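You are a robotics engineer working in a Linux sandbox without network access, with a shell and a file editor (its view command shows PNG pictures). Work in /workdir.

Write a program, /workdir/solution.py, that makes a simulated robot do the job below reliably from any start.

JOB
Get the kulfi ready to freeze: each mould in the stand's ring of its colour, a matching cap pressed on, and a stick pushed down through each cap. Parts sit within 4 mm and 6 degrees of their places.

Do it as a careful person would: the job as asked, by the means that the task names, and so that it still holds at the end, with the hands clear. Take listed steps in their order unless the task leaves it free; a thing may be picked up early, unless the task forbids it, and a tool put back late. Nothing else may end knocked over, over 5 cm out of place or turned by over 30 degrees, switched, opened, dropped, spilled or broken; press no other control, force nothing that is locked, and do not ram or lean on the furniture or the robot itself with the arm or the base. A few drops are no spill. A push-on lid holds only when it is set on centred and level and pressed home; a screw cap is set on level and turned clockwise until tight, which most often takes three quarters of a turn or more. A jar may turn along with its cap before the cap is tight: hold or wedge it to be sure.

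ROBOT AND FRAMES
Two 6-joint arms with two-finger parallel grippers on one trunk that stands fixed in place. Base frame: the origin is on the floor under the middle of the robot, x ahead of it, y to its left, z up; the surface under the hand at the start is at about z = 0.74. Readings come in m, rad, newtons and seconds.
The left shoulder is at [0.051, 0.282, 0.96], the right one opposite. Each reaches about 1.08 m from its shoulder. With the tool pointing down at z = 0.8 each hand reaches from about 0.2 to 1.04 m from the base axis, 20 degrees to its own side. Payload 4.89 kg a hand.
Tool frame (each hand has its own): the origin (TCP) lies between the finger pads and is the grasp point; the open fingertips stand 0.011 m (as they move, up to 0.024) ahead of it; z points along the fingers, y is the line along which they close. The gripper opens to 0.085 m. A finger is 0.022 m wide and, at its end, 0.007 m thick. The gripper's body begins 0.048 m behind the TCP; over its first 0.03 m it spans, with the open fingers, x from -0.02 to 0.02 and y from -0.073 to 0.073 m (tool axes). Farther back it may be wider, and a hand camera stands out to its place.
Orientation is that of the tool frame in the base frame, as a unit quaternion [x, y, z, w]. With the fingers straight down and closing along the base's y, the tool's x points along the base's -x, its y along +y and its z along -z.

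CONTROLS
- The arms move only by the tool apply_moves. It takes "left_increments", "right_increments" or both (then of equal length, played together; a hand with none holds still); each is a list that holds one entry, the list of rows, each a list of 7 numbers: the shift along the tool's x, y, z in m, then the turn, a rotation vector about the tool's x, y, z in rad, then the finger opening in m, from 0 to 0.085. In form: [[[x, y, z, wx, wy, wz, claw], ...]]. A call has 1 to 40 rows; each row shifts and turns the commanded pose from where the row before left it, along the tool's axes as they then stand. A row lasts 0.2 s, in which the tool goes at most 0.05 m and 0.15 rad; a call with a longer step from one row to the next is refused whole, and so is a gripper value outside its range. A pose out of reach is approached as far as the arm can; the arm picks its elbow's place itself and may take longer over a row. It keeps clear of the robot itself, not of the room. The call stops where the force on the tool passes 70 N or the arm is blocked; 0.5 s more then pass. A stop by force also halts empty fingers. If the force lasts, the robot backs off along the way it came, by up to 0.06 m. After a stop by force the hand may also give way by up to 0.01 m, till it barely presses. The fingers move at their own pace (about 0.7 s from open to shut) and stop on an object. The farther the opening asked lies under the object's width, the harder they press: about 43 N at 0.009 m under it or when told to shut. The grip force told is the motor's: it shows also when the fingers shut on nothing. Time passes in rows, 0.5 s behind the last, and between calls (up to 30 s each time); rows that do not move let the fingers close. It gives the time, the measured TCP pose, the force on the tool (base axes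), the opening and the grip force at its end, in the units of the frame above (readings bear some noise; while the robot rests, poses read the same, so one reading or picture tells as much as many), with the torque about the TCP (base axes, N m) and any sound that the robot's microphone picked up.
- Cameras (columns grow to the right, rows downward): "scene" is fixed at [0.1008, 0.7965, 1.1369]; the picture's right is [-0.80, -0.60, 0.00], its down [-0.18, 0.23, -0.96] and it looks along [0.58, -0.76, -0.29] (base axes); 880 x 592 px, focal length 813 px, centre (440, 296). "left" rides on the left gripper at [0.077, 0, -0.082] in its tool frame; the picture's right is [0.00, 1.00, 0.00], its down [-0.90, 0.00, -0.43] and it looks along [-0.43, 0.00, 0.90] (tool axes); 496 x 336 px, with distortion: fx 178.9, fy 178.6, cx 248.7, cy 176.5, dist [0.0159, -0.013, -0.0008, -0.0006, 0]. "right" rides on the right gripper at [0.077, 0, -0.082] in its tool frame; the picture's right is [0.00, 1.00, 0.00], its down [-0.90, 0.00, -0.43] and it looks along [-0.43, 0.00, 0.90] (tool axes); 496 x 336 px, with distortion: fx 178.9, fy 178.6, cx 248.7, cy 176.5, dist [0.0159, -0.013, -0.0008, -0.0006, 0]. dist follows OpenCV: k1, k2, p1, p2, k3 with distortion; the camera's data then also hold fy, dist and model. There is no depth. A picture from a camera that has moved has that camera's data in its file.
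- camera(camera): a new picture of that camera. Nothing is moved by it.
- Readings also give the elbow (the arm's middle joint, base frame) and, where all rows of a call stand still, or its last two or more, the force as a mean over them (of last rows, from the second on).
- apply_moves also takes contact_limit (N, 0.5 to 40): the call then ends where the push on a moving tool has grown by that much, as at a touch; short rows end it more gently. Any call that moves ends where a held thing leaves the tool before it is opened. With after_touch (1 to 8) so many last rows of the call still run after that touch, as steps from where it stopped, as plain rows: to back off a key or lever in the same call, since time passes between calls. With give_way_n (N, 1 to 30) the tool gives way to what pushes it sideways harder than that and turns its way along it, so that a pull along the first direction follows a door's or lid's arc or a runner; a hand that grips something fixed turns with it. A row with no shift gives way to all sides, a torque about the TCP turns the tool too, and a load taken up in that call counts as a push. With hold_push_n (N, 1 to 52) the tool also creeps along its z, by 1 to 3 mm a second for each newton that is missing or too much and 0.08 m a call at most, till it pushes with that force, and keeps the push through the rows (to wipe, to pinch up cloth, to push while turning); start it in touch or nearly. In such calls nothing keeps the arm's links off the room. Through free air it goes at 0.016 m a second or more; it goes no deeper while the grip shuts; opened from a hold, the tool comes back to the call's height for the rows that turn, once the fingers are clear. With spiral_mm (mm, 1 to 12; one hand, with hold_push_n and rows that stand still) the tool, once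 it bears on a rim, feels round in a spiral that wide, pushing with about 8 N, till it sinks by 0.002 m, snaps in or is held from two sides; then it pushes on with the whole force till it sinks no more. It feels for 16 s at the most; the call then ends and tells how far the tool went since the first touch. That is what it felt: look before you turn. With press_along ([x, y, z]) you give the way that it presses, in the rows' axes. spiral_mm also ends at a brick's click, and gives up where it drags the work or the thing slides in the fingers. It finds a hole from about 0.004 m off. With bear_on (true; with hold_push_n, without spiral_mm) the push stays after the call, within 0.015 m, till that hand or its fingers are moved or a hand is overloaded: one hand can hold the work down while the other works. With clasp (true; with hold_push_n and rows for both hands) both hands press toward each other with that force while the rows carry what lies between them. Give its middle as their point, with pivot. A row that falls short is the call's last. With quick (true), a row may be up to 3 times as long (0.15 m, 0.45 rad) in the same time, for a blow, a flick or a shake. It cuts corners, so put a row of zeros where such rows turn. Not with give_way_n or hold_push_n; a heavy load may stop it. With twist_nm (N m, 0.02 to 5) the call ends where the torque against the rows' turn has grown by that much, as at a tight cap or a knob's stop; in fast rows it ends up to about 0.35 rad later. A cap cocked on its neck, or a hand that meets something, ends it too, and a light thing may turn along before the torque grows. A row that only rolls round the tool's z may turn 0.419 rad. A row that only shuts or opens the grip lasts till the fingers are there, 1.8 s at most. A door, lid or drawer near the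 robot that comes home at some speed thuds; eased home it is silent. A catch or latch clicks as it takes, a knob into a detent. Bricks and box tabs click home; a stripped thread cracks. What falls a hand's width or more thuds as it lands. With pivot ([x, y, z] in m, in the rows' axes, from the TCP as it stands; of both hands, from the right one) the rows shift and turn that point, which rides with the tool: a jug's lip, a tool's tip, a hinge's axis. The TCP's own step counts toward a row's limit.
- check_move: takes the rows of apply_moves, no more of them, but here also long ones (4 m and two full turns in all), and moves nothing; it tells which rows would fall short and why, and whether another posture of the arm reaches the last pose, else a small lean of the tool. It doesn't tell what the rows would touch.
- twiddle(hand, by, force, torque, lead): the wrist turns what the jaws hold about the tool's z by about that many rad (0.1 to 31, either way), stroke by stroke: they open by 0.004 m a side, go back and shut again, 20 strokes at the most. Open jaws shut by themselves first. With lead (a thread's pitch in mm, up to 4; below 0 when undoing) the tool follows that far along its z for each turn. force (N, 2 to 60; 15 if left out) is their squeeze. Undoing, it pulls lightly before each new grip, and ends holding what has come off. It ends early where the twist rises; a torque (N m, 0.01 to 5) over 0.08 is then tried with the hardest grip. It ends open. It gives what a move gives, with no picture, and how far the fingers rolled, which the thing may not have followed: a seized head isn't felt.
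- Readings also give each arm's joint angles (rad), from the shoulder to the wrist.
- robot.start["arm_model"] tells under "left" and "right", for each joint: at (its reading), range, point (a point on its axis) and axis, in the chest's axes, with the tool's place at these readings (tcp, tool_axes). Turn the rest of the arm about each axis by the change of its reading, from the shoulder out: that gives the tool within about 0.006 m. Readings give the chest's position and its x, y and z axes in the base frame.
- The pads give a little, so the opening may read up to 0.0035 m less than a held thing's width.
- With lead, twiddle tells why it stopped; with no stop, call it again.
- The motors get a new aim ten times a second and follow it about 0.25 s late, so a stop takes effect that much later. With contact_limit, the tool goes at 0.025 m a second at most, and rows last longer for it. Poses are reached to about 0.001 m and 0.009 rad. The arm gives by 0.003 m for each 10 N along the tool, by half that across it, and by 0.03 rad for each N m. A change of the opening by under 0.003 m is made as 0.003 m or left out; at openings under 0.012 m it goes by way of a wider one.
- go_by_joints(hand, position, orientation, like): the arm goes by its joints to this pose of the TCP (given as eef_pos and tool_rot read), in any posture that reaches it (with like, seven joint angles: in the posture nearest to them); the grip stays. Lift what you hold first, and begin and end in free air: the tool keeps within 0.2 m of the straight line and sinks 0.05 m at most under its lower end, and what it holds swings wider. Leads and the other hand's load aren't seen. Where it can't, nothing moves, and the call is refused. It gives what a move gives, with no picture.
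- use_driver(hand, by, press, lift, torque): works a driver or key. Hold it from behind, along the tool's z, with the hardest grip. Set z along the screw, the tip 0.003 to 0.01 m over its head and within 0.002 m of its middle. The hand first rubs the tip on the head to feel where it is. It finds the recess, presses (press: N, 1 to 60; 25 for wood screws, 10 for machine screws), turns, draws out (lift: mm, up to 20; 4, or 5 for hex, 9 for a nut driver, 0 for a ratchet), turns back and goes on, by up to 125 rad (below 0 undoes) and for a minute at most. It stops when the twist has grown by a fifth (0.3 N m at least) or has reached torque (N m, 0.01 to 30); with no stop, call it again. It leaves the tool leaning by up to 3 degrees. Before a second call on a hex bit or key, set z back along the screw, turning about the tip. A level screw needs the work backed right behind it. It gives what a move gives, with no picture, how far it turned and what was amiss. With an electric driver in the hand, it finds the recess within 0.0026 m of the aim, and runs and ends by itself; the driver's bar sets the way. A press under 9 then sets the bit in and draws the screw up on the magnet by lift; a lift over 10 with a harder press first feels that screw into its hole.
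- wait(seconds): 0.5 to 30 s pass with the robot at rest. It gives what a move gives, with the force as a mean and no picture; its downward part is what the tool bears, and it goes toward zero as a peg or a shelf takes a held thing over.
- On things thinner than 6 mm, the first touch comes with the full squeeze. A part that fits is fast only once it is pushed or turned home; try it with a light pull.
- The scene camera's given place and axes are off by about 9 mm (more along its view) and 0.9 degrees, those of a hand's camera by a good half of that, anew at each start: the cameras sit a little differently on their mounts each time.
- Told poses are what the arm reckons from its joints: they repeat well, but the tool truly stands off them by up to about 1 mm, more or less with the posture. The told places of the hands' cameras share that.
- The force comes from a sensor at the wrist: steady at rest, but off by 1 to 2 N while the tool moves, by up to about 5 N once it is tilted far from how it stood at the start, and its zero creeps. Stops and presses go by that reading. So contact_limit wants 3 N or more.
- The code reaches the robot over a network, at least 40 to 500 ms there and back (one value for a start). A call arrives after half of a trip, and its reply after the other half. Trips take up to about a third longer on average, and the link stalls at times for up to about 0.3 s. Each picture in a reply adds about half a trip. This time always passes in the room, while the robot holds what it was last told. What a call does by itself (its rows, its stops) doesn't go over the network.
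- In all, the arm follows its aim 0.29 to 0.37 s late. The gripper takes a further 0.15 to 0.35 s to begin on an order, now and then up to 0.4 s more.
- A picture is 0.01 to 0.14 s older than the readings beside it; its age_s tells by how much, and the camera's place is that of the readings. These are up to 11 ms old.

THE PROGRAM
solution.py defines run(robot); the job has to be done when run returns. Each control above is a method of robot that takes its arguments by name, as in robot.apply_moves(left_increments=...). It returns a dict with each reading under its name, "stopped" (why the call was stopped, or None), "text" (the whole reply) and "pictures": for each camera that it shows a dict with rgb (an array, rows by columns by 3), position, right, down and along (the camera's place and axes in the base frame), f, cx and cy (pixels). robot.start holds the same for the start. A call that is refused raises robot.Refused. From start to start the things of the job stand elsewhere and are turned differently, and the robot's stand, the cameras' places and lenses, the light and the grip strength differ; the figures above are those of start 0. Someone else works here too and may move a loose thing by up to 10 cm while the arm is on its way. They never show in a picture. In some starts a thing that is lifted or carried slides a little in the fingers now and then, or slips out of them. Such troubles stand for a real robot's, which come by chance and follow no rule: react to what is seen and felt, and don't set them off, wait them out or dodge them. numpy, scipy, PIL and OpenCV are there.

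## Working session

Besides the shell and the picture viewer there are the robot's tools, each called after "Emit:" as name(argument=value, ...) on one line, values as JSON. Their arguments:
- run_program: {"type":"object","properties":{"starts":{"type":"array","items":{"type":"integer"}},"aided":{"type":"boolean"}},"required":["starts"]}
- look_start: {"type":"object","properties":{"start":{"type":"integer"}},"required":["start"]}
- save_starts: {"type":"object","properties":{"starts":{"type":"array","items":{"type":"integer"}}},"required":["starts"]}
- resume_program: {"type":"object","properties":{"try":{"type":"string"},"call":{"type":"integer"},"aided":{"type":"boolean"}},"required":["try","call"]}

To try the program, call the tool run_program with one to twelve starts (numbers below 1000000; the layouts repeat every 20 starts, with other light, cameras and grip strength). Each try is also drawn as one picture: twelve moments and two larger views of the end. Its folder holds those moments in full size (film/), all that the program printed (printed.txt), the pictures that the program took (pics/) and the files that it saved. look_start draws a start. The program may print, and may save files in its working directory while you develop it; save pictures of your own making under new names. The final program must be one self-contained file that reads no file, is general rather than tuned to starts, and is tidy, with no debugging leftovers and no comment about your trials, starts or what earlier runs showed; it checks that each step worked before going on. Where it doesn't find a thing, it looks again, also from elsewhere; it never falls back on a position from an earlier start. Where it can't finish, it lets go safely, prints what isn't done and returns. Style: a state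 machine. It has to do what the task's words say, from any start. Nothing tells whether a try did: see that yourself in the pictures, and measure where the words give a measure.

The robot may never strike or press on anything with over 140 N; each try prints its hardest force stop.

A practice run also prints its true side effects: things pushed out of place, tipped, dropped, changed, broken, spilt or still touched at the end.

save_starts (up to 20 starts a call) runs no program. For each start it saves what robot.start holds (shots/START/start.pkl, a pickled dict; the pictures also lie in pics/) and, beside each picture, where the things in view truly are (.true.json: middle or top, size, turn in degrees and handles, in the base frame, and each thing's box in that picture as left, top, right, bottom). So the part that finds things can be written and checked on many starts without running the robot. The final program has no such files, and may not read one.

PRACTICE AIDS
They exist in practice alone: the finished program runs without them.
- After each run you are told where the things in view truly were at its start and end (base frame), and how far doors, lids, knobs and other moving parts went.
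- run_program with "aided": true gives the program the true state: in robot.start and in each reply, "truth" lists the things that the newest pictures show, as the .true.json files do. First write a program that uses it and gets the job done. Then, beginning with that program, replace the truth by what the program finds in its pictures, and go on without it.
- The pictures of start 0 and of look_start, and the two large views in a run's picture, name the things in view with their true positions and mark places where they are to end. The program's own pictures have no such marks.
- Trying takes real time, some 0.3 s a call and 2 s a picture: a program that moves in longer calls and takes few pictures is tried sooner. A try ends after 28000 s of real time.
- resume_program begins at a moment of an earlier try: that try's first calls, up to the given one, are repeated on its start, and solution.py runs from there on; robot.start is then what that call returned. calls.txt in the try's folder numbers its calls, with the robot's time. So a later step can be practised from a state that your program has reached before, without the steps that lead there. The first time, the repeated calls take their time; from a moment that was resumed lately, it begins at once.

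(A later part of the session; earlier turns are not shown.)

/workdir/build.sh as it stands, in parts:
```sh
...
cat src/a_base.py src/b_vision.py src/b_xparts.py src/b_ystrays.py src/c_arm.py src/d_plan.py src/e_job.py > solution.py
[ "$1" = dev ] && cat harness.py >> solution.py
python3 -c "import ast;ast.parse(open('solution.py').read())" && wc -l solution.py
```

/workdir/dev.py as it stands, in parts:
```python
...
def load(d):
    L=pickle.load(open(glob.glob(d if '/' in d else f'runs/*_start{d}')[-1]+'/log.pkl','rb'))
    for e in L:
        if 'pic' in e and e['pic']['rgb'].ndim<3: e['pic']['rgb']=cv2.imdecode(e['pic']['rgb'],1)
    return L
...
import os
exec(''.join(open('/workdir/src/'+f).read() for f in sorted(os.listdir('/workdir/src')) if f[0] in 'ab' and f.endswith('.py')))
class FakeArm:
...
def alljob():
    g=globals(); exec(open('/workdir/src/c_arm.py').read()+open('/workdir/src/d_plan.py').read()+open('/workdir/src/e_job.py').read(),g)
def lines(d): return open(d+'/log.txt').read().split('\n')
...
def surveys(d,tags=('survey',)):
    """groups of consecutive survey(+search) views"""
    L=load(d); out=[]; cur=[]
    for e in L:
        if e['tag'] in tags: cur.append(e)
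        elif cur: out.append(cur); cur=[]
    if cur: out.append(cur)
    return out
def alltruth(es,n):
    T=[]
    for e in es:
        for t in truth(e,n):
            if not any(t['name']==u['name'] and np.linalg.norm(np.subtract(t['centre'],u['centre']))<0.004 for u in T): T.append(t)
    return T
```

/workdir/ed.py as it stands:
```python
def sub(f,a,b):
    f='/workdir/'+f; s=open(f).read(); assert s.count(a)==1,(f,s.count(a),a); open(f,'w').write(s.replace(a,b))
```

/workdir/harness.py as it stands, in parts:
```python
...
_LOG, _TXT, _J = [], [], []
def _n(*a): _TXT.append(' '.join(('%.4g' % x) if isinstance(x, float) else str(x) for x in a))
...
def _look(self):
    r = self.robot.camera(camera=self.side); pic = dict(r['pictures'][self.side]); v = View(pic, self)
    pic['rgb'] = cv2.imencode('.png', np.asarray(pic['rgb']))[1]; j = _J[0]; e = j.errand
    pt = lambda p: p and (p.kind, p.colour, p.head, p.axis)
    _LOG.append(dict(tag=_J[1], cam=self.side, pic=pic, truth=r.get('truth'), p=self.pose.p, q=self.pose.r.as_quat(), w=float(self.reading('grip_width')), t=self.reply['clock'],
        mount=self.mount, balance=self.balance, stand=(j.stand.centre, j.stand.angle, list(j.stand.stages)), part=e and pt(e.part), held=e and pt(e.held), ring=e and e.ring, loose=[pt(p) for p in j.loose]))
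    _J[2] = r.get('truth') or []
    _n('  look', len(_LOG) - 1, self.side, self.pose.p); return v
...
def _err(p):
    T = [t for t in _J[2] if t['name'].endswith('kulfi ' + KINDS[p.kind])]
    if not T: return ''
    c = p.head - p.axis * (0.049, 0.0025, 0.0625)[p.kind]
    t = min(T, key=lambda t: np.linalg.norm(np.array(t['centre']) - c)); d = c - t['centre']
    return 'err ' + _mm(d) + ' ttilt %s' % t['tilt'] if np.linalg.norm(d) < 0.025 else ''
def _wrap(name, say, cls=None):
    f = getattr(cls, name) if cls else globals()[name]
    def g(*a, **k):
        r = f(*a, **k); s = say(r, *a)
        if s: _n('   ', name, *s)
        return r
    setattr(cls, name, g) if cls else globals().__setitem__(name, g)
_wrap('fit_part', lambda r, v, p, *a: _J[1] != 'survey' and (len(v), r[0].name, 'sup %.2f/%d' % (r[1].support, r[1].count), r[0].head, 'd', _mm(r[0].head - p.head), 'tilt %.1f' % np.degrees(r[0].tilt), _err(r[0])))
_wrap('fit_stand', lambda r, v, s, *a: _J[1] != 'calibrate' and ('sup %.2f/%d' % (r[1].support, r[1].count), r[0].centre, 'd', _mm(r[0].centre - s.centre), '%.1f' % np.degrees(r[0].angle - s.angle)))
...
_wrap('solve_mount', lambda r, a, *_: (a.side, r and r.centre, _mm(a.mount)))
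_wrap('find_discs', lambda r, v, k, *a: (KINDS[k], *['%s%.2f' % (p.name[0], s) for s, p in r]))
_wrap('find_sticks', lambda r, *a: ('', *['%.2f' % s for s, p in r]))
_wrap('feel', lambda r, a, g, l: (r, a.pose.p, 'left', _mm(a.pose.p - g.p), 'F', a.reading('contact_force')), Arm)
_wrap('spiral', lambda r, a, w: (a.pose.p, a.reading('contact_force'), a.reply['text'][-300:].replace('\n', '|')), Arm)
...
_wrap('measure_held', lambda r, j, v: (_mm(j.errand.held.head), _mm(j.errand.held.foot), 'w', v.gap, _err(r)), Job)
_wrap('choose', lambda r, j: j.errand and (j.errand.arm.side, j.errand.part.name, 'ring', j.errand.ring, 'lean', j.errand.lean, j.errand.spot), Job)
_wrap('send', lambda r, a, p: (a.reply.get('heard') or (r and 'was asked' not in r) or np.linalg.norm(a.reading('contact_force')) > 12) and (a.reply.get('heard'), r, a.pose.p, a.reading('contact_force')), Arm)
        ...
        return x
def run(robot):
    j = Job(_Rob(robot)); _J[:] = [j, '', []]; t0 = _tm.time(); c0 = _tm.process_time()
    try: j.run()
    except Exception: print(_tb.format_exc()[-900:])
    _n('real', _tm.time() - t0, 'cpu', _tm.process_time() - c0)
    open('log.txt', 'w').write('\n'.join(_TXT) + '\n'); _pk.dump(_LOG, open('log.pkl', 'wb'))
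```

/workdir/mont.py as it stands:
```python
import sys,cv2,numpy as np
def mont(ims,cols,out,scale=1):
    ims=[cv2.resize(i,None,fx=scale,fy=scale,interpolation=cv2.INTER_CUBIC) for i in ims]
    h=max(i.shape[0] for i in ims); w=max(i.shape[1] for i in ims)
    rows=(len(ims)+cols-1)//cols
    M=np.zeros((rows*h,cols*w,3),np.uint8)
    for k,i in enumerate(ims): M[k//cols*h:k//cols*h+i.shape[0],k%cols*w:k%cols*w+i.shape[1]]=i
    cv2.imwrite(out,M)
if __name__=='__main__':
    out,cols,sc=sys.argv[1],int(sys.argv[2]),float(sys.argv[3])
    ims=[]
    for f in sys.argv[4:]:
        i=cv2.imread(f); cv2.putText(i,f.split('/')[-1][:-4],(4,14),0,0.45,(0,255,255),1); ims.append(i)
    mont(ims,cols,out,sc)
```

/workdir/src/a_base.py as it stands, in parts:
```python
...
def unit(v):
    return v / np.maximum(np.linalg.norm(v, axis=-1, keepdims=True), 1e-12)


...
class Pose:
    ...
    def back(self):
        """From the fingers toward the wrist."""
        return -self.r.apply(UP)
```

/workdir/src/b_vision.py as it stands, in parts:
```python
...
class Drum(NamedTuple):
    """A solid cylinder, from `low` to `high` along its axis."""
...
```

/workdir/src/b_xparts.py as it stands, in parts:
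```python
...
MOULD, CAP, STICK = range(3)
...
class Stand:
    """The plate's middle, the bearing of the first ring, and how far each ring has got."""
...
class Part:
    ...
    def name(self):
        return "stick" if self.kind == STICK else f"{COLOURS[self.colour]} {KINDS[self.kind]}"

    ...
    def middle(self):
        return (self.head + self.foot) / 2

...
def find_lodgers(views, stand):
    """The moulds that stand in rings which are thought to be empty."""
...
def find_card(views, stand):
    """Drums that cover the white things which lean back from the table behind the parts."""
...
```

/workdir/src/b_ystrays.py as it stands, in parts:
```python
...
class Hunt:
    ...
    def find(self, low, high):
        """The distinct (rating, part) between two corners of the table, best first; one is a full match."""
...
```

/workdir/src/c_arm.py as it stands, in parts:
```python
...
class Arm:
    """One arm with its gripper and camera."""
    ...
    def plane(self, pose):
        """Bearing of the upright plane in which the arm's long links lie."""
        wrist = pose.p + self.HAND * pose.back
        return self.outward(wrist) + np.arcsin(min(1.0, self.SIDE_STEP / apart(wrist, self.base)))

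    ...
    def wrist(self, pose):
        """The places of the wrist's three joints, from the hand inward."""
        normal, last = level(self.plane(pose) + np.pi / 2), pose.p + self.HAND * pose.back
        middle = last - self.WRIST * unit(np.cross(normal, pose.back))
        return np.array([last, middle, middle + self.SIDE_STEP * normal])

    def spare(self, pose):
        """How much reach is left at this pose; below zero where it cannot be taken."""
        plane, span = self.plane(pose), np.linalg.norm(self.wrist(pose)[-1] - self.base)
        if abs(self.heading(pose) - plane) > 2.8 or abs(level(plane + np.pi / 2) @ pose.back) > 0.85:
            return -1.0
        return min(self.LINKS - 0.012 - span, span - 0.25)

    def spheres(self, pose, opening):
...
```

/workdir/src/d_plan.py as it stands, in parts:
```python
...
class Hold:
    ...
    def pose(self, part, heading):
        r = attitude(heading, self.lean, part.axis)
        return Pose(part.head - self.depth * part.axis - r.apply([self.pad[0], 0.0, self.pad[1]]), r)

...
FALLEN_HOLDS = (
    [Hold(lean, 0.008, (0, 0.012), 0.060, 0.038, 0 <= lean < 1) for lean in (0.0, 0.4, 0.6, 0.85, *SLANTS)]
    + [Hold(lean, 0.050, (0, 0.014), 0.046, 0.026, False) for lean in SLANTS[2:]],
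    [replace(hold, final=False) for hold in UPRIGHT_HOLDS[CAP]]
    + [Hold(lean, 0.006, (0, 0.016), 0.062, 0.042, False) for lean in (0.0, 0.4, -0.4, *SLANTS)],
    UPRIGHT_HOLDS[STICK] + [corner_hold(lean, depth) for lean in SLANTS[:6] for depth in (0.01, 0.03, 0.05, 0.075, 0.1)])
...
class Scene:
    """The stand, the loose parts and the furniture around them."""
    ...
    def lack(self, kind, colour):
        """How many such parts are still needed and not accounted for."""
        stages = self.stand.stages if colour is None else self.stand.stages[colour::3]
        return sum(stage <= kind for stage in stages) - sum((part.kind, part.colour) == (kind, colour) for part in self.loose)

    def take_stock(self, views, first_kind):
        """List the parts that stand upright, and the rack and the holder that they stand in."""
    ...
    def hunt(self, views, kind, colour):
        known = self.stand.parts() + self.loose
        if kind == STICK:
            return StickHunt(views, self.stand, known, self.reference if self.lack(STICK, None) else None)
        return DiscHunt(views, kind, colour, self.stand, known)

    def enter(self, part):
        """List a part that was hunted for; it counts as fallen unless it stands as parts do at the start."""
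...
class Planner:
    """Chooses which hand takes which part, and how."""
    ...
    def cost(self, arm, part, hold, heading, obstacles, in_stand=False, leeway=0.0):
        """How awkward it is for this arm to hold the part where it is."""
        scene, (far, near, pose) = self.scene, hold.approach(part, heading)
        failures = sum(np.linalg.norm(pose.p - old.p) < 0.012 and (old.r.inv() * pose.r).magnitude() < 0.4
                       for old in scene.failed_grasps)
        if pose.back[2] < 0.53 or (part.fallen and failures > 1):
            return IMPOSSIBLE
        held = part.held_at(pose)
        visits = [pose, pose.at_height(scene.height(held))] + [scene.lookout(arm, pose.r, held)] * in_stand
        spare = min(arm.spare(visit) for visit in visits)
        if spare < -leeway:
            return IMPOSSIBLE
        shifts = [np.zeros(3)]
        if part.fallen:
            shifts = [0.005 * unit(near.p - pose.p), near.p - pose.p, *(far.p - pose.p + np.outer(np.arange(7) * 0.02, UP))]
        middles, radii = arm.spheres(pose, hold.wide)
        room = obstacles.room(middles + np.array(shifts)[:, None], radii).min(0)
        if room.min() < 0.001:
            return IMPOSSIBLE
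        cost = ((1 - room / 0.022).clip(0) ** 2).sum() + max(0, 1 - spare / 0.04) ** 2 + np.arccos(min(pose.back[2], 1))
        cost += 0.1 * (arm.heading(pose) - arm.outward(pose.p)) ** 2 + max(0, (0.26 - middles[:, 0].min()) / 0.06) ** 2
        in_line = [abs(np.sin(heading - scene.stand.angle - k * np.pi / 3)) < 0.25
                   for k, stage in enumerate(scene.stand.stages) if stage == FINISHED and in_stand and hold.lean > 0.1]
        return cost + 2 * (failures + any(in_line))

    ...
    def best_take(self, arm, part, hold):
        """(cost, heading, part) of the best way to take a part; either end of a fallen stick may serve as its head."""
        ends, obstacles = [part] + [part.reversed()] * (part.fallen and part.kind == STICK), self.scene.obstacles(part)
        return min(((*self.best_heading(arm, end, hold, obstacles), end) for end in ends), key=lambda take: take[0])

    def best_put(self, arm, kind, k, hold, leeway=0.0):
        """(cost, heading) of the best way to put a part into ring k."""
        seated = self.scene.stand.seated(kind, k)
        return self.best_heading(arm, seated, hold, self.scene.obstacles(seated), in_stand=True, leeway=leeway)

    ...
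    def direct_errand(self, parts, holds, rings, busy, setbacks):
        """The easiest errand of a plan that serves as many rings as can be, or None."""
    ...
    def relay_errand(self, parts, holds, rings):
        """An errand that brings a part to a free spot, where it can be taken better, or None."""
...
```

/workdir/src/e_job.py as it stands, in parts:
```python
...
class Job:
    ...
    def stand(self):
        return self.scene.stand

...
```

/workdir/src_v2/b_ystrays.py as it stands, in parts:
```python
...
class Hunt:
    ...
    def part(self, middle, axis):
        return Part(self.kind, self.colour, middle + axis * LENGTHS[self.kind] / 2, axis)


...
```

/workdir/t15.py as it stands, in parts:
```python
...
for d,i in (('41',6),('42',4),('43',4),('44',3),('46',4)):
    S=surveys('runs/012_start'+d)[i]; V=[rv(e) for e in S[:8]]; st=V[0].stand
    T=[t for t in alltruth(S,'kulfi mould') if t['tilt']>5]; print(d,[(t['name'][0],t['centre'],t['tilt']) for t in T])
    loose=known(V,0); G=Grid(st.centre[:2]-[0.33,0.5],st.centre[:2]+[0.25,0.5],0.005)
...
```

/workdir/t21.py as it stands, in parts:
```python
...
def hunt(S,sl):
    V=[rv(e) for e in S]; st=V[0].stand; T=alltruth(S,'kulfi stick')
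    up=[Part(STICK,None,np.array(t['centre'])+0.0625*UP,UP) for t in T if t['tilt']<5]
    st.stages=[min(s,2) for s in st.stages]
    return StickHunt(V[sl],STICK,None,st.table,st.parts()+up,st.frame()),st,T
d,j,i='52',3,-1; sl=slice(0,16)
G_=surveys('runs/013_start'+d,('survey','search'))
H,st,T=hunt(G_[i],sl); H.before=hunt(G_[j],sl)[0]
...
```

```bash
cd /workdir && python3 - <<'E'
from ed import sub
sub('src/c_arm.py','''        plane, span = self.plane(pose), np.linalg.norm(self.wrist(pose)[-1] - self.base)
''','''        plane, wrist = self.plane(pose), self.wrist(pose)
''')
sub('src/c_arm.py','''        return min(self.LINKS - 0.012 - span, span - 0.25)
''','''        span = np.linalg.norm(wrist[-1] - self.base)
        off_body = np.hypot(wrist[:, 0], (np.sign(self.base[1]) * wrist[:, 1]).clip(0)) - (0.215, 0.215, 0.14)
        return min(self.LINKS - 0.012 - span, span - 0.3, off_body.min())
''')
sub('src/d_plan.py',''' + max(0, (0.26 - middles[:, 0].min()) / 0.06) ** 2''','')
f='harness.py'
sub(f,"pt = lambda p: p and (p.kind, p.colour, p.head, p.axis)","pt = lambda p: p and (p.kind, p.colour, p.head, p.axis, p.fallen)")
sub(f,"for p in j.loose]","for p in j.scene.loose]")
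sub(f,"""lambda r, v, p, *a: _J[1] != 'survey' and""","""lambda r, v, p, *a: _J[1] not in ('survey', 'search') and""")
sub(f,"""*['%s%.2f' % (p.name[0], s) for s, p in r]))""","""*[p.name[0] for p in r]))""")
sub(f,"""('', *['%.2f' % s for s, p in r]))""","""(len(r),))
_wrap('find_lodgers', lambda r, *a: [p.name for p in r])
_wrap('shaft_cover', lambda r, *a: ('%.2f' % r,))
_wrap('bore_shade', lambda r, *a: ('%.2f' % r,))
_ps = lambda p: '%s mid %s axis %s tilt %.0f%s %s' % (p.name, np.round(p.middle, 3), np.round(p.axis, 2), np.degrees(p.tilt), ' FALLEN' * p.fallen, _err(p))
_wrap('find', lambda r, *a: ['\\n        %.2f %s' % (x, _ps(p)) for x, p in r[:5]], Hunt)
_wrap('enter', lambda r, s, p: (_ps(s.loose[-1]),), Scene)
_wrap('aim_at', lambda r, e, p, h: (_ps(p), 'back', e.goal.back), Errand)
_wrap('search', lambda r, j: ['TRUTH'] + ['%s %s %s;' % (t['name'].replace('kulfi ', ''), t['centre'], t.get('tilt')) for t in _alltruth(_LOG[-16:]) if t.get('tilt', 0) > 8], Job)
def _alltruth(es):
    T = {}
    for e in es:
        for t in e['truth'] or []: T[t['name'], tuple(np.round(t['centre'], 2))] = t
    return T.values()""")
sub(f,"""(j.errand.arm.side, j.errand.part.name, 'ring', j.errand.ring, 'lean', j.errand.lean, j.errand.spot), Job)""","""(j.errand.arm.side, _ps(j.errand.part), 'ring', j.errand.ring, 'lean', j.errand.hold.lean, 'depth', j.errand.hold.depth, 'shut', j.errand.hold.shut, 'RELAY' * j.errand.relay, 'back', j.errand.hold.pose(j.errand.part, j.errand.heading).back), Job)""")
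sub(f,"""    _n('real',""","""    _n('stages', j.stand.stages, dict(j.setbacks)); _n('real',""")
sub(f,"""def run(robot):
""","""def run(robot):
    import resource
""")
sub(f,"""'cpu', _tm.process_time() - c0)""","""'cpu', _tm.process_time() - c0, 'MB', resource.getrusage(0).ru_maxrss // 1024)""")
sub(f,"""_wrap('feel', lambda r, a, g, l: (r,""","""_wrap('feel', lambda r, a, g, l: (r,""")
E
cat > t22.py <<'E'
from dev import *
import time
alljob()
class R:
    start=pickle.load(open('shots/0/start.pkl','rb'))
arms=[Arm(R,'left'),Arm(R,'right')]
if __name__=='__main__':
  # last stick, fallen flat at the free spot: which rings can be served?
  for sx,sy in ((0.54,0.10),(0.54,0.31),(0.73,0.1),(0.73,0.31),(0.63,0.2)):
    out=[]
    for k in range(6):
        S=Scene(); S.stand=Stand(np.array([sx,sy,0.818]),0.3,[3]*6); S.stand.stages[k]=2; P=Planner(S,arms)
        S.card=[Drum(np.array([sx+0.185,y,0.74]),unit(np.array([.45,0,1])),0.014,0,0.28) for y in np.arange(sy-.2,sy+.2,.015)]
        h=[h for h in FALLEN_HOLDS[STICK] if h.final and h.aslant][0]
        out.append(' / '.join('%6.1f'%P.best_put(a,STICK,k,h)[0] for a in arms))
    print(sx,sy,' | '.join(out))
    out=[]
    for k in range(6):
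        S=Scene(); S.stand=Stand(np.array([sx,sy,0.818]),0.3,[1]*6); S.stand.stages[k]=0; P=Planner(S,arms)
        h=[h for h in FALLEN_HOLDS[MOULD] if h.lean==0.75][0]
        out.append(' / '.join('%6.1f'%P.best_put(a,MOULD,k,h)[0] for a in arms))
    print('   mould ',' | '.join(out))
E
time python3 t22.py
```

```text
Traceback (most recent call last):
  File "/workdir/t22.py", line 6, in <module>
    arms=[Arm(R,'left'),Arm(R,'right')]
          ^^^
NameError: name 'Arm' is not defined

real	0m0.364s
user	0m0.494s
sys	0m0.048s
```

```bash
cd /workdir && sed -i "s/if f\[0\] in 'ab' and f.endswith/if f.endswith/" dev.py && sed -i '/^alljob()/d' t22.py && time python3 t22.py
```

```text
0.54 0.1    1.0 /    1.1 |    0.8 /    1.1 |    1.3 /    1.1 |    1.0 /    0.7 |    1.0 /    0.7 |    1.3 /    0.9
   mould     2.7 /    2.7 |    3.1 /    3.0 |    2.8 /    2.6 |    2.9 /    2.7 |    3.4 /    2.9 |    2.8 /    2.6
0.54 0.31    1.2 /    1.2 |    0.9 /    1.2 |    0.9 /    1.0 |    1.0 /    0.8 |    0.9 /    0.8 |    1.2 /    0.8
   mould     2.7 /    2.6 |    3.3 /    4.7 |    3.2 /    2.6 |    3.1 /    2.7 |    3.3 /    3.0 |    2.7 /    2.6
0.73 0.1    1.2 /    1.2 |    0.8 /    1.2 |    0.7 /    0.8 |    0.8 /    0.7 |    0.9 /    0.7 |    1.1 /    0.9
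   mould     2.7 /    2.7 |    2.6 /    2.6 |    2.8 /    2.6 |    2.7 /    2.8 |    2.6 /    2.7 |    2.8 /    2.6
0.73 0.31    1.2 /    2.1 |    0.9 /    2.0 |    0.8 /    1.1 |    0.7 /    0.8 |    0.9 /    0.8 |    1.1 /    1.1
   mould     2.7 / 1000.0 |    2.6 / 1000.0 |    2.7 /    2.6 |    2.7 /    2.9 |    2.6 /    2.9 |    2.7 /    2.6
0.63 0.2    1.1 /    1.0 |    0.8 /    1.1 |    0.8 /    0.9 |    0.9 /    0.8 |    0.9 /    0.8 |    1.2 /    0.9
   mould     2.6 /    2.7 |    3.2 /    2.7 |    2.7 /    2.6 |    2.7 /    2.7 |    3.3 /    2.7 |    2.7 /    2.6
real	0m2.152s
user	0m2.309s
sys	0m0.036s
```

```bash
cd /workdir && cat > t23.py <<'E'
from t22 import *
from collections import Counter
ps=lambda p:'%s mid %s axis %s tilt %.0f'%(p.name,p.middle.round(3),p.axis.round(2),np.degrees(p.tilt))
def plan(S,kind):
    P=Planner(S,arms); rings=[k for k in range(6) if S.stand.stages[k]<=kind]
    for p in [p for p in S.loose if p.fallen]:
        t0=time.time(); H=FALLEN_HOLDS[kind]
        e=P.direct_errand([p],H,rings,[],Counter()) or P.relay_errand([p],H,rings)
        print('    ',ps(p),'->',e and (e.arm.side,'relay'*e.relay,e.hold.lean,e.hold.depth,e.hold.pose(e.part,e.heading).back.round(2),round(P.best_take(e.arm,e.part,e.hold)[0],1)),'%.1fs'%(time.time()-t0))
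for d,i in (('41',6),('42',4),('43',4),('44',3),('46',4)):
    G=surveys('runs/012_start'+d); S=Scene()
    for g in (G[0],G[i]):
        V=[rv(e) for e in g[:8]]; S.stand=V[0].stand; S.card=find_card(V,S.stand); S.take_stock(V,0)
    print(d,S.stand.stages,[(t['name'][0],t['centre'],t['tilt']) for t in alltruth(g,'kulfi mould') if t['tilt']>5],'lodgers',[p.name for p in find_lodgers(V,S.stand)])
    for c in range(3):
        while S.lack(0,c)>0:
            f=S.hunt(V,0,c).find(S.stand.centre[:2]-[.36,.6],S.stand.centre[:2]+[.3,.55])
            if not f or f[0][0]<0.2: print('   none',c); break
            S.enter(f[0][1])
    plan(S,0)
for d,j in (('48',2),('52',3),('54',3)):
    G=surveys('runs/013_start'+d,('survey','search')); S=Scene()
    for g in (G[0],G[j],G[-1]):
        V=[rv(e) for e in g[:16]]; S.stand=V[0].stand; S.card=find_card(V[:8],S.stand); S.take_stock(V,min(S.stand.stages))
    T=[(t['centre'],t['tilt']) for t in alltruth(g,'kulfi stick') if t['tilt']>5]; print(d,S.stand.stages,T,len(S.reference.views),S.lack(2,None))
    t0=time.time(); f=S.hunt(V,2,None).find(S.stand.centre[:2]-[.36,.6],S.stand.centre[:2]+[.3,.55]); print('%.0fs'%(time.time()-t0))
    for r,p in f: print('  %.2f'%r,ps(p))
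    for r,p in f:
        if r>0.4: S.enter(p)
    plan(S,2)
E
time python3 t23.py
```

```text
41 [0, 0, 1, 0, 0, 1] [('g', [0.606, 0.331, 0.757], 78), ('p', [0.745, 0.151, 0.79], 135)] lodgers []
   none 1
     pink mould mid [0.745 0.151 0.788] axis [-0.71  0.09 -0.7 ] tilt 135 -> ('left', 'relay', -2.35, 0.05, array([-0.,  0.,  1.]), np.float64(0.0)) 1.1s
42 [0, 1, 1, 1, 0, 1] [('g', [0.629, 0.507, 0.835], 78), ('p', [0.654, 0.765, 0.757], 78)] lodgers []
     pink mould mid [0.652 0.718 0.778] axis [ 0.05  0.91 -0.42] tilt 115 -> ('left', 'relay', 2.0, 0.05, array([0.  , 0.01, 1.  ]), np.float64(0.1)) 0.8s
     green mould mid [0.629 0.508 0.835] axis [ 0.25 -0.94  0.23] tilt 77 -> ('left', '', 0.4, 0.008, array([ 0.21, -0.78,  0.59]), np.float64(1.2)) 0.3s
43 [1, 1, 0, 1, 0, 1] [('g', [0.559, 0.268, 0.789], 15)] lodgers []
44 [1, 0, 0, 1, 0, 1] [('g', [0.534, 0.495, 0.835], 96), ('p', [0.528, 0.18, 0.833], 81), ('g', [0.752, 0.293, 0.757], 78), ('o', [0.361, 0.24, 0.757], 78)] lodgers []
   none 2
     green mould mid [0.752 0.292 0.756] axis [-0.75 -0.62  0.21] tilt 78 -> ('left', 'relay', -1.57, 0.008, array([0.16, 0.13, 0.98]), np.float64(0.3)) 1.0s
     green mould mid [0.531 0.494 0.834] axis [-0.02  1.   -0.1 ] tilt 96 -> ('left', '', 0.75, 0.008, array([-0.02,  0.79,  0.61]), np.float64(2.5)) 0.5s
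46 [1, 0, 1, 0, 0, 0] [('g', [0.607, 0.216, 0.757], 78), ('g', [0.459, 0.009, 0.789], 180), ('o', [0.636, 0.157, 0.757], 78), ('p', [0.707, 0.183, 0.757], 78)] lodgers []
     pink mould mid [0.705 0.184 0.758] axis [-0.84  0.5   0.22] tilt 77 -> ('left', 'relay', -1.57, 0.008, array([0.42, 0.33, 0.84]), np.float64(2.0)) 1.2s
     green mould mid [0.466 0.032 0.77 ] axis [-0.26 -0.95 -0.19] tilt 101 -> ('left', '', 0.85, 0.008, array([-0.21, -0.76,  0.62]), np.float64(1.6)) 0.6s
     green mould mid [0.613 0.217 0.764] axis [-0.98 -0.18 -0.08] tilt 95 -> ('left', 'relay', -2.35, 0.05, array([ 0.67, -0.07,  0.74]), np.float64(4.4)) 1.0s
     orange mould mid [0.671 0.159 0.758] axis [-0.53 -0.81  0.24] tilt 76 -> ('left', 'relay', -1.15, 0.05, array([ 0.27, -0.43,  0.86]), np.float64(4.0)) 1.1s
48 [2, 2, 3, 3, 3, 2] [([0.667, 0.127, 0.793], 33), ([0.59, 0.106, 0.743], 90)] 16 0Traceback (most recent call last):
  File "/workdir/t23.py", line 26, in <module>
    t0=time.time(); f=S.hunt(V,2,None).find(S.stand.centre[:2]-[.36,.6],S.stand.centre[:2]+[.3,.55]); print('%.0fs'%(time.time()-t0))
                      ~~~~~~~~~~~~~~~~~~~~~^^^^^^^^^^^^^^^^^^^^^^^^^^^^^^^^^^^^^^^^^^^^^^^^^^^^^^^^^
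  File "<string>", line 726, in find
  File "<string>", line 834, in fits
AttributeError: 'NoneType' object has no attribute 'volume'

real	2m3.793s
user	2m4.349s
sys	0m2.035s
```

```bash
cd /workdir && ls && ls src && wc -l src/*.py && cat build.sh && cat mkexp.sh && ps aux | head -30
```

```text
build.sh
dev.py
dump.py
ed.py
exp_collect.py
exp_drop.py
extra_b.py
g1.py
g2.py
harness.py
lib0.py
mkexp.sh
mont.py
pics
runs
shots
solution.py
src
src_v1
src_v2
start0
t1.py
t10.py
t11.py
t12.py
t13.py
t14.py
t15.py
t16.py
t17.py
t18.py
t19.py
t2.py
t20.py
t21.py
t22.py
t23.py
t3.py
t4.py
t5.py
t6.py
t7.py
t8.py
t9.py
vis0.py
a_base.py
b_vision.py
b_xparts.py
b_ystrays.py
c_arm.py
d_plan.py
e_job.py
   78 src/a_base.py
  241 src/b_vision.py
  359 src/b_xparts.py
  179 src/b_ystrays.py
  157 src/c_arm.py
  266 src/d_plan.py
  505 src/e_job.py
 1785 total
#!/bin/sh
# build.sh dev|final
cd /workdir
cat src/a_base.py src/b_vision.py src/b_xparts.py src/b_ystrays.py src/c_arm.py src/d_plan.py src/e_job.py > solution.py
[ "$1" = dev ] && cat harness.py >> solution.py
python3 -c "import ast;ast.parse(open('solution.py').read())" && wc -l solution.py
#!/bin/sh
# mkexp.sh "(pm,pc,ps)" "extra python"
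./build.sh dev >/dev/null; python3 - "$1" "$2" <<'F'
import sys
open('solution.py','a').write(open('exp_drop.py').read().replace('__P__',sys.argv[1]).replace('__X__',sys.argv[2].replace('\\n','\n')))
import ast; ast.parse(open('solution.py').read())
F
USER       PID %CPU %MEM    VSZ   RSS TTY      STAT START   TIME COMMAND
root         1  0.4  0.3  65696 13560 ?        S<Ll 00:26   1:17 /process_api --firecracker-init --addr 0.0.0.0:2024 --max-ws-buffer-size 32768 --block-local-connections --log-vsock-port 5002 --control-vsock-port 5001 --listen-vsock-port 2024 --tcp-readiness-only --auth-required
root         2  0.0  0.0      0     0 ?        S    00:26   0:00 [kthreadd]
root         3  0.0  0.0      0     0 ?        S    00:26   0:00 [pool_workqueue_release]
root         4  0.0  0.0      0     0 ?        I<   00:26   0:00 [kworker/R-rcu_gp]
root         5  0.0  0.0      0     0 ?        I<   00:26   0:00 [kworker/R-sync_wq]
root         6  0.0  0.0      0     0 ?        I<   00:26   0:00 [kworker/R-kvfree_rcu_reclaim]
root         7  0.0  0.0      0     0 ?        I<   00:26   0:00 [kworker/R-slub_flushwq]
root         8  0.0  0.0      0     0 ?        I<   00:26   0:00 [kworker/R-netns]
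root        10  0.0  0.0      0     0 ?        I<   00:26   0:00 [kworker/0:0H-kblockd]
root        13  0.0  0.0      0     0 ?        I<   00:26   0:00 [kworker/R-mm_percpu_wq]
root        14  0.0  0.0      0     0 ?        S    00:26   0:00 [ksoftirqd/0]
root        15  0.0  0.0      0     0 ?        I    00:26   0:02 [rcu_preempt]
root        16  0.0  0.0      0     0 ?        S    00:26   0:00 [rcu_exp_par_gp_kthread_worker/0]
root        17  0.0  0.0      0     0 ?        S    00:26   0:00 [rcu_exp_gp_kthread_worker]
root        18  0.0  0.0      0     0 ?        S    00:26   0:00 [migration/0]
root        19  0.0  0.0      0     0 ?        I<   00:26   0:00 [kworker/R-vmap_drain]
root        20  0.0  0.0      0     0 ?        I<   00:26   0:00 [kworker/R-vmap_drain_helpers]
root        21  0.0  0.0      0     0 ?        S    00:26   0:00 [cpuhp/0]
root        22  0.0  0.0      0     0 ?        S    00:26   0:00 [cpuhp/1]
root        23  0.0  0.0      0     0 ?        S    00:26   0:00 [migration/1]
root        24  0.0  0.0      0     0 ?        S    00:26   0:00 [ksoftirqd/1]
root        26  0.0  0.0      0     0 ?        I<   00:26   0:00 [kworker/1:0H-kblockd]
root        27  0.0  0.0      0     0 ?        S    00:26   0:00 [kdevtmpfs]
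root        28  0.0  0.0      0     0 ?        I<   00:26   0:00 [kworker/R-inet_frag_wq]
root        29  0.0  0.0      0     0 ?        I    00:26   0:00 [rcu_tasks_kthread]
root        30  0.0  0.0      0     0 ?        I    00:26   0:00 [rcu_tasks_rude_kthread]
root        31  0.0  0.0      0     0 ?        I<   00:26   0:00 [kworker/R-cgroup_pidlist_destroy]
root        32  0.0  0.0      0     0 ?        S    00:26   0:00 [kauditd]
root        33  0.0  0.0      0     0 ?        S<   00:26   0:00 [pr/ttyS0]
```

```bash
cd /workdir && cat src/a_base.py src/b_vision.py
```

```text
"""Kulfi set: moulds into their rings, caps pressed on, sticks pushed through the caps."""
from collections import Counter
from dataclasses import dataclass, field, replace
from enum import Enum, auto
from itertools import product
from typing import NamedTuple

import cv2
import numpy as np
from scipy.ndimage import gaussian_filter1d, map_coordinates
from scipy.optimize import least_squares, linear_sum_assignment
from scipy.spatial.transform import Rotation

UP = np.array([0.0, 0.0, 1.0])
DOWNWARD = Rotation.from_quat([0, 1, 0, 0])


class Setback(Exception):
    """A step did not work; the state machine may try it again."""


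# ------------------------------------------------------------------ geometry

def unit(v):
    return v / np.maximum(np.linalg.norm(v, axis=-1, keepdims=True), 1e-12)


def level(angle):
    """The level unit vector(s) at this bearing."""
    return np.stack([np.cos(angle), np.sin(angle), np.zeros_like(angle)], -1)


def bearing(v):
    return np.arctan2(v[1], v[0])


def wrap(angle):
    return (angle + np.pi) % (2 * np.pi) - np.pi


def apart(a, b):
    """Level distance."""
    return np.linalg.norm((np.asarray(a)[..., :2] - np.asarray(b)[..., :2]), axis=-1)


def swing(axis):
    """The shortest rotation that takes UP to this unit vector."""
    sine = np.hypot(axis[0], axis[1])
    hinge = np.array([-axis[1], axis[0], 0.0]) / sine if sine > 1e-9 else level(0.0)
    return Rotation.from_rotvec(hinge * np.arctan2(sine, axis[2]))


def attitude(heading, lean=0.0, axis=UP):
    """The tool points down the axis, its camera faces `heading`, its fingers lean that way."""
    return swing(axis) * Rotation.from_euler("ZY", [heading, -lean]) * DOWNWARD


@dataclass(frozen=True)
class Pose:
    p: np.ndarray
    r: Rotation

    def outer(self, local):
        return self.p + self.r.apply(local)

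    def inner(self, point):
        return self.r.inv().apply(point - self.p)

    def shifted(self, by):
        return Pose(self.p + by, self.r)

    def at_height(self, z):
        return Pose(np.array([self.p[0], self.p[1], z]), self.r)

    @property
    def back(self):
        """From the fingers toward the wrist."""
        return -self.r.apply(UP)


# ------------------------------------------------------------------ pictures

COLOURS = ("pink", "green", "orange")
WHITE, WOOD = 3, 4


class View:
    """A hand camera's picture, with the camera's place corrected by its measured mount."""

    def __init__(self, picture, arm):
        self.arm, self.tool, self.gap = arm, arm.pose, float(arm.reading("grip_width"))
        self.raw = np.asarray(picture["rgb"], np.uint8)
        self.told_place = np.array(picture["position"], float)
        self.told_axes = Rotation.from_matrix(
            np.array([picture["right"], picture["down"], picture["along"]], float).T).as_matrix()
        self.focal = np.array([picture["f"], picture.get("fy", picture["f"])], float)
        self.centre = np.array([picture["cx"], picture["cy"]], float)
        self.dist = np.array(picture.get("dist", np.zeros(5)), float)
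        self.remount(arm.mount)
        self.develop()

    def remount(self, mount):
        self.place = self.told_place + self.told_axes @ mount[:3]
        self.axes = self.told_axes @ Rotation.from_rotvec(mount[3:]).as_matrix()

    def develop(self):
        """White-balance the picture, rate each pixel's colour and mask the fingers."""
        self.rgb = self.raw * self.arm.balance.astype(np.float32)
        r, g, b = cv2.split(cv2.GaussianBlur(self.rgb, (0, 0), 0.7))
        total = r + g + b + 20
        low, high = np.minimum(np.minimum(r, g), b), np.maximum(np.maximum(r, g), b)
        vivid = np.maximum(((r - g) / self.rgb.mean() - 0.42) / 0.2, ((r - b) / (r + 12) - 0.56) / 0.14)
        self.tints = np.clip(np.dstack([
            np.minimum(0.6 * (r - g), b - g) / total / 0.06,
            (g - np.maximum(r, b)) / total / 0.08,
            np.minimum(vivid, np.minimum(g - b, r - 1.2 * g) / total / 0.03),
            np.minimum((low / (high + 5) - 0.72) / 0.12, (low - 45) / 25),
            ((g - b) / self.rgb.mean() - 0.25) / 0.15]), 0, 1)
        self.tints[..., WOOD] *= 1 - self.tints[..., :3].max(-1)
        self.straw = (2 * g - r - b) / total / 0.03
        self.shade = np.log((cv2.merge([r, g, b]) + 15) / (self.rgb.mean() + 15))
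        half = self.gap / 2
        edge = np.array([[0.013, half - 0.002, 0.027 - 0.3 * half], [0.013, half + 0.011, 0.027 - 0.3 * half],
                         [0.015, half + 0.02, 0.005 - 0.3 * half], [0.018, 0.056 + 0.45 * half, -0.035 - 0.3 * half],
                         [0.018, 0.075, -0.075], [0.035, max(half - 0.009, 0.0), -0.075],
                         [-0.013, max(half - 0.002, 0.0), 0.02 - 0.3 * half]])
        self.clear = np.ones(self.raw.shape[:2], np.uint8)
        for side in (1, -1):
            outline = self.project(self.tool.outer(edge * [1, side, 1]))
            cv2.fillPoly(self.clear, [np.round(outline).astype(np.int32)], 0)
        self.clear[[0, 1, -2, -1]] = self.clear[:, [0, 1, -2, -1]] = self.clear[-45:] = 0

    def project(self, points):
        q = (points - self.place) @ self.axes
        x, y = np.moveaxis(q[..., :2] / np.maximum(q[..., 2:], 1e-3), -1, 0)
        k1, k2, p1, p2, k3 = self.dist
        rr = np.minimum(x * x + y * y, 3.5)
        gain = 1 + rr * (k1 + rr * (k2 + rr * k3))
        bent = [x * gain + 2 * p1 * x * y + p2 * (rr + 2 * x * x),
                y * gain + 2 * p2 * x * y + p1 * (rr + 2 * y * y)]
        return np.stack(bent, -1) * self.focal + self.centre

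    def sight(self, pixel):
        """The direction in which a pixel looks."""
        matrix = np.array([[self.focal[0], 0, self.centre[0]], [0, self.focal[1], self.centre[1]], [0, 0, 1]])
        return unit(self.axes @ [*cv2.undistortPoints(np.reshape(pixel, (1, 1, 2)), matrix, self.dist).ravel(), 1])

    def sees(self, pixels):
        """Which pixels lie in the picture and clear of the fingers."""
        column, row = np.moveaxis(np.clip(np.round(pixels), 0, np.array(self.clear.shape[::-1]) - 1), -1, 0)
        return self.clear[row.astype(int), column.astype(int)] > 0

    def sample(self, image, pixels):
        where = [pixels[..., 1], pixels[..., 0]]
        return np.stack([map_coordinates(image[..., k], where, order=1, mode="nearest")
                         for k in range(image.shape[2])], -1)

    def cover(self, drums):
        """For each pixel, the top of the tallest drum that it shows, or zero."""
        tops = np.zeros(self.clear.shape, np.float32)
        for rims in sorted((drum.rims() for drum in drums), key=lambda rims: rims[:, 2].max()):
            cv2.fillConvexPoly(tops, cv2.convexHull(np.round(self.project(rims)).astype(np.int32)), rims[:, 2].max())
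        return tops


class Grid:
    """A level grid over the work area, onto which pictures are laid."""

    def __init__(self, low=(0.28, -0.60), high=(1.06, 0.85), pitch=0.003):
        self.pitch = pitch
        self.xy = np.stack(np.meshgrid(np.arange(low[0], high[0], pitch), np.arange(low[1], high[1], pitch),
                                       indexing="ij"), -1)

    def points(self, z):
        return np.dstack([self.xy, np.full(self.xy.shape[:2], z)])

    def lay(self, view, image, z):
        """The image on the plane at this height, and where it is really seen."""
        pixels = view.project(self.points(z)).astype(np.float32)
        return np.atleast_3d(cv2.remap(image, pixels, None, cv2.INTER_LINEAR)), view.sees(pixels).astype(np.float32)

    def ring_mean(self, values, seen, inner, outer):
        """Around each cell, the mean over a ring and the share of that ring which is seen."""
        span = int(outer / self.pitch) + 1
        radius = np.hypot(*np.mgrid[-span:span + 1, -span:span + 1]) * self.pitch
        kernel = ((radius >= inner) & (radius <= outer)).astype(np.float32)
        kernel /= kernel.sum()
        share = cv2.filter2D(seen, -1, kernel, borderType=cv2.BORDER_CONSTANT)
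        total = cv2.filter2D(values * seen[..., None], -1, kernel, borderType=cv2.BORDER_CONSTANT)
        return total.reshape(values.shape) / np.maximum(share, 0.3)[..., None], share

    def peaks(self, score, floor, spacing, most=24):
        """(value, xy) of the local maxima, best first."""
        score, found = score.copy(), []
        while score.max() > floor and len(found) < most:
            cell = np.unravel_index(score.argmax(), score.shape)
            found.append((float(score[cell]), self.xy[cell]))
            score[apart(self.xy, self.xy[cell]) < spacing] = floor
        return found


# ------------------------------------------------------------------ fitting outlines

class Drum(NamedTuple):
    """A solid cylinder, from `low` to `high` along its axis."""
    origin: np.ndarray
    axis: np.ndarray
    radius: float
    low: float
    high: float

    def rims(self):
        return np.concatenate([circle(self.origin + h * self.axis, self.axis, self.radius, 24) for h in (self.low, self.high)])

    def grown(self, margin):
        return Drum(self.origin, self.axis, self.radius + margin, self.low - margin, self.high)

    def blocks(self, eye, points, skin=0.0004):
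        """Whether the drum lies before each point, and whether on its line of sight at all."""
        start, ray = eye - self.origin, points - eye
        rise, height = ray @ self.axis, start @ self.axis
        rise = np.where(abs(rise) < 1e-9, 1e-9, rise)
        ends = np.sort([(self.low + skin - height) / rise, (self.high - skin - height) / rise], axis=0)
        start, ray = start - height * self.axis, ray - rise[:, None] * self.axis
        square = np.maximum((ray * ray).sum(-1), 1e-12)
        nearest = -(ray @ start) / square
        room = (self.radius - skin) ** 2 - (start @ start - nearest ** 2 * square)
        half = np.sqrt(np.maximum(room, 0) / square)
        enter, leave = np.maximum(ends[0], nearest - half), np.minimum(ends[1], nearest + half)
        hit = (room > 0) & (enter < leave) & (leave > 0)
        return hit & (enter < 1), hit


def blocked(drums, eye, points):
    before, in_line = np.zeros((2, len(points)), bool)
    for drum in drums:
        a, b = drum.blocks(eye, points)
        before, in_line = before | a, in_line | b
    return before, in_line


def circle(centre, axis, radius, count=48):
    return centre + radius * swing(axis).apply(level(np.arange(count) * 2 * np.pi / count))


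@dataclass
class Contour:
    """A circular edge of a model. Where it lies against one of the `own` drums it is left out."""
    points: np.ndarray
    tint: int = None
    own: tuple = ()


def find_edges(view, pixels, normals, tint, reach):
    """For each pixel, how far out along its normal the edge lies, and whether there is one."""
    steps = np.arange(-reach - 1, reach + 1.01, 0.25)
    line = pixels[:, None] + steps[:, None] * normals[:, None]
    profile = np.sqrt(view.sample(view.rgb, line) + 10)
    strength = np.linalg.norm(gaussian_filter1d(profile, 2.5, axis=1, order=1, mode="nearest"), axis=-1) * 4
    if tint is not None:
        tinted = view.sample(view.tints[..., tint:tint + 1], line)[..., 0]
        fall = -gaussian_filter1d(tinted, 4, axis=1, order=1, mode="nearest") * 4
        strength *= np.clip(fall / 0.08, 0.15, 1)
    strength, steps = strength[:, 3:-3], steps[3:-3]
    best = strength.argmax(1)
    inside = (best > 0) & (best < len(steps) - 1)
    best = best.clip(1, len(steps) - 2)
    before, peak, after = (strength[np.arange(len(best)), best + k] for k in (-1, 0, 1))
    offset = steps[best] + 0.125 * (before - after) / np.minimum(before - 2 * peak + after, -1e-9)
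    return offset, inside & (peak > 0.3)


@dataclass
class Fit:
    values: np.ndarray
    support: float
    count: int


def fit_outlines(views, model, guess, leeway, reaches, screens=()):
    """Fit model(values, view) -> (contours, drums) to the edges in the views.

    `leeway` tells how far each value may plausibly lie from the guess; `screens` may hide the model."""
    values = guess = np.array(guess, float)
    support, count = 0.0, 0
    for reach in reaches:
        marks, count = [], 0
        for view in views:
            contours, drums = model(values, view)
            for index, contour in enumerate(contours):
                pixels = view.project(contour.points)
                along = np.roll(pixels, -1, 0) - np.roll(pixels, 1, 0)
                normals = unit(along[:, ::-1] * [1, -1])
                normals *= np.sign(((pixels - pixels.mean(0)) * normals).sum())
                shown = view.sees(pixels) & ~blocked([*drums, *screens], view.place, contour.points)[0]
                shown &= ~blocked(contour.own, view.place, contour.points)[1]
                if shown.any():
                    offset, sharp = find_edges(view, pixels[shown], normals[shown], contour.tint, reach)
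                    kept = np.flatnonzero(shown)[sharp]
                    marks.append((view, index, kept, pixels[kept] + offset[sharp, None] * normals[kept], normals[kept]))
                    count += int(shown.sum())
        if sum(len(mark[2]) for mark in marks) < 12:
            return Fit(values, 0.0, count)

        def misses(trial):
            shapes = {view: model(trial, view)[0] for view in views}
            return np.concatenate([((view.project(shapes[view][index].points[kept]) - edge) * normal).sum(-1)
                                   for view, index, kept, edge, normal in marks])

        gaps = misses(values)
        slopes = np.stack([(misses(values + 1e-6 * e) - gaps) / 1e-6 for e in np.eye(len(values))], -1) * leeway
        step = np.zeros(len(values))
        for scale in np.geomspace(reach, 0.12 * reach + 0.1, 8):
            weight = 1 / (1 + ((gaps + slopes @ step) / scale) ** 2)
            step = np.linalg.solve((slopes.T * weight) @ slopes + np.eye(len(step)),
                                   -(slopes.T * weight) @ gaps - (values - guess) / leeway)
        values = values + step * leeway
        support = float((abs(gaps + slopes @ step) < 0.7).sum() / count)
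    return Fit(values, support, count)
```

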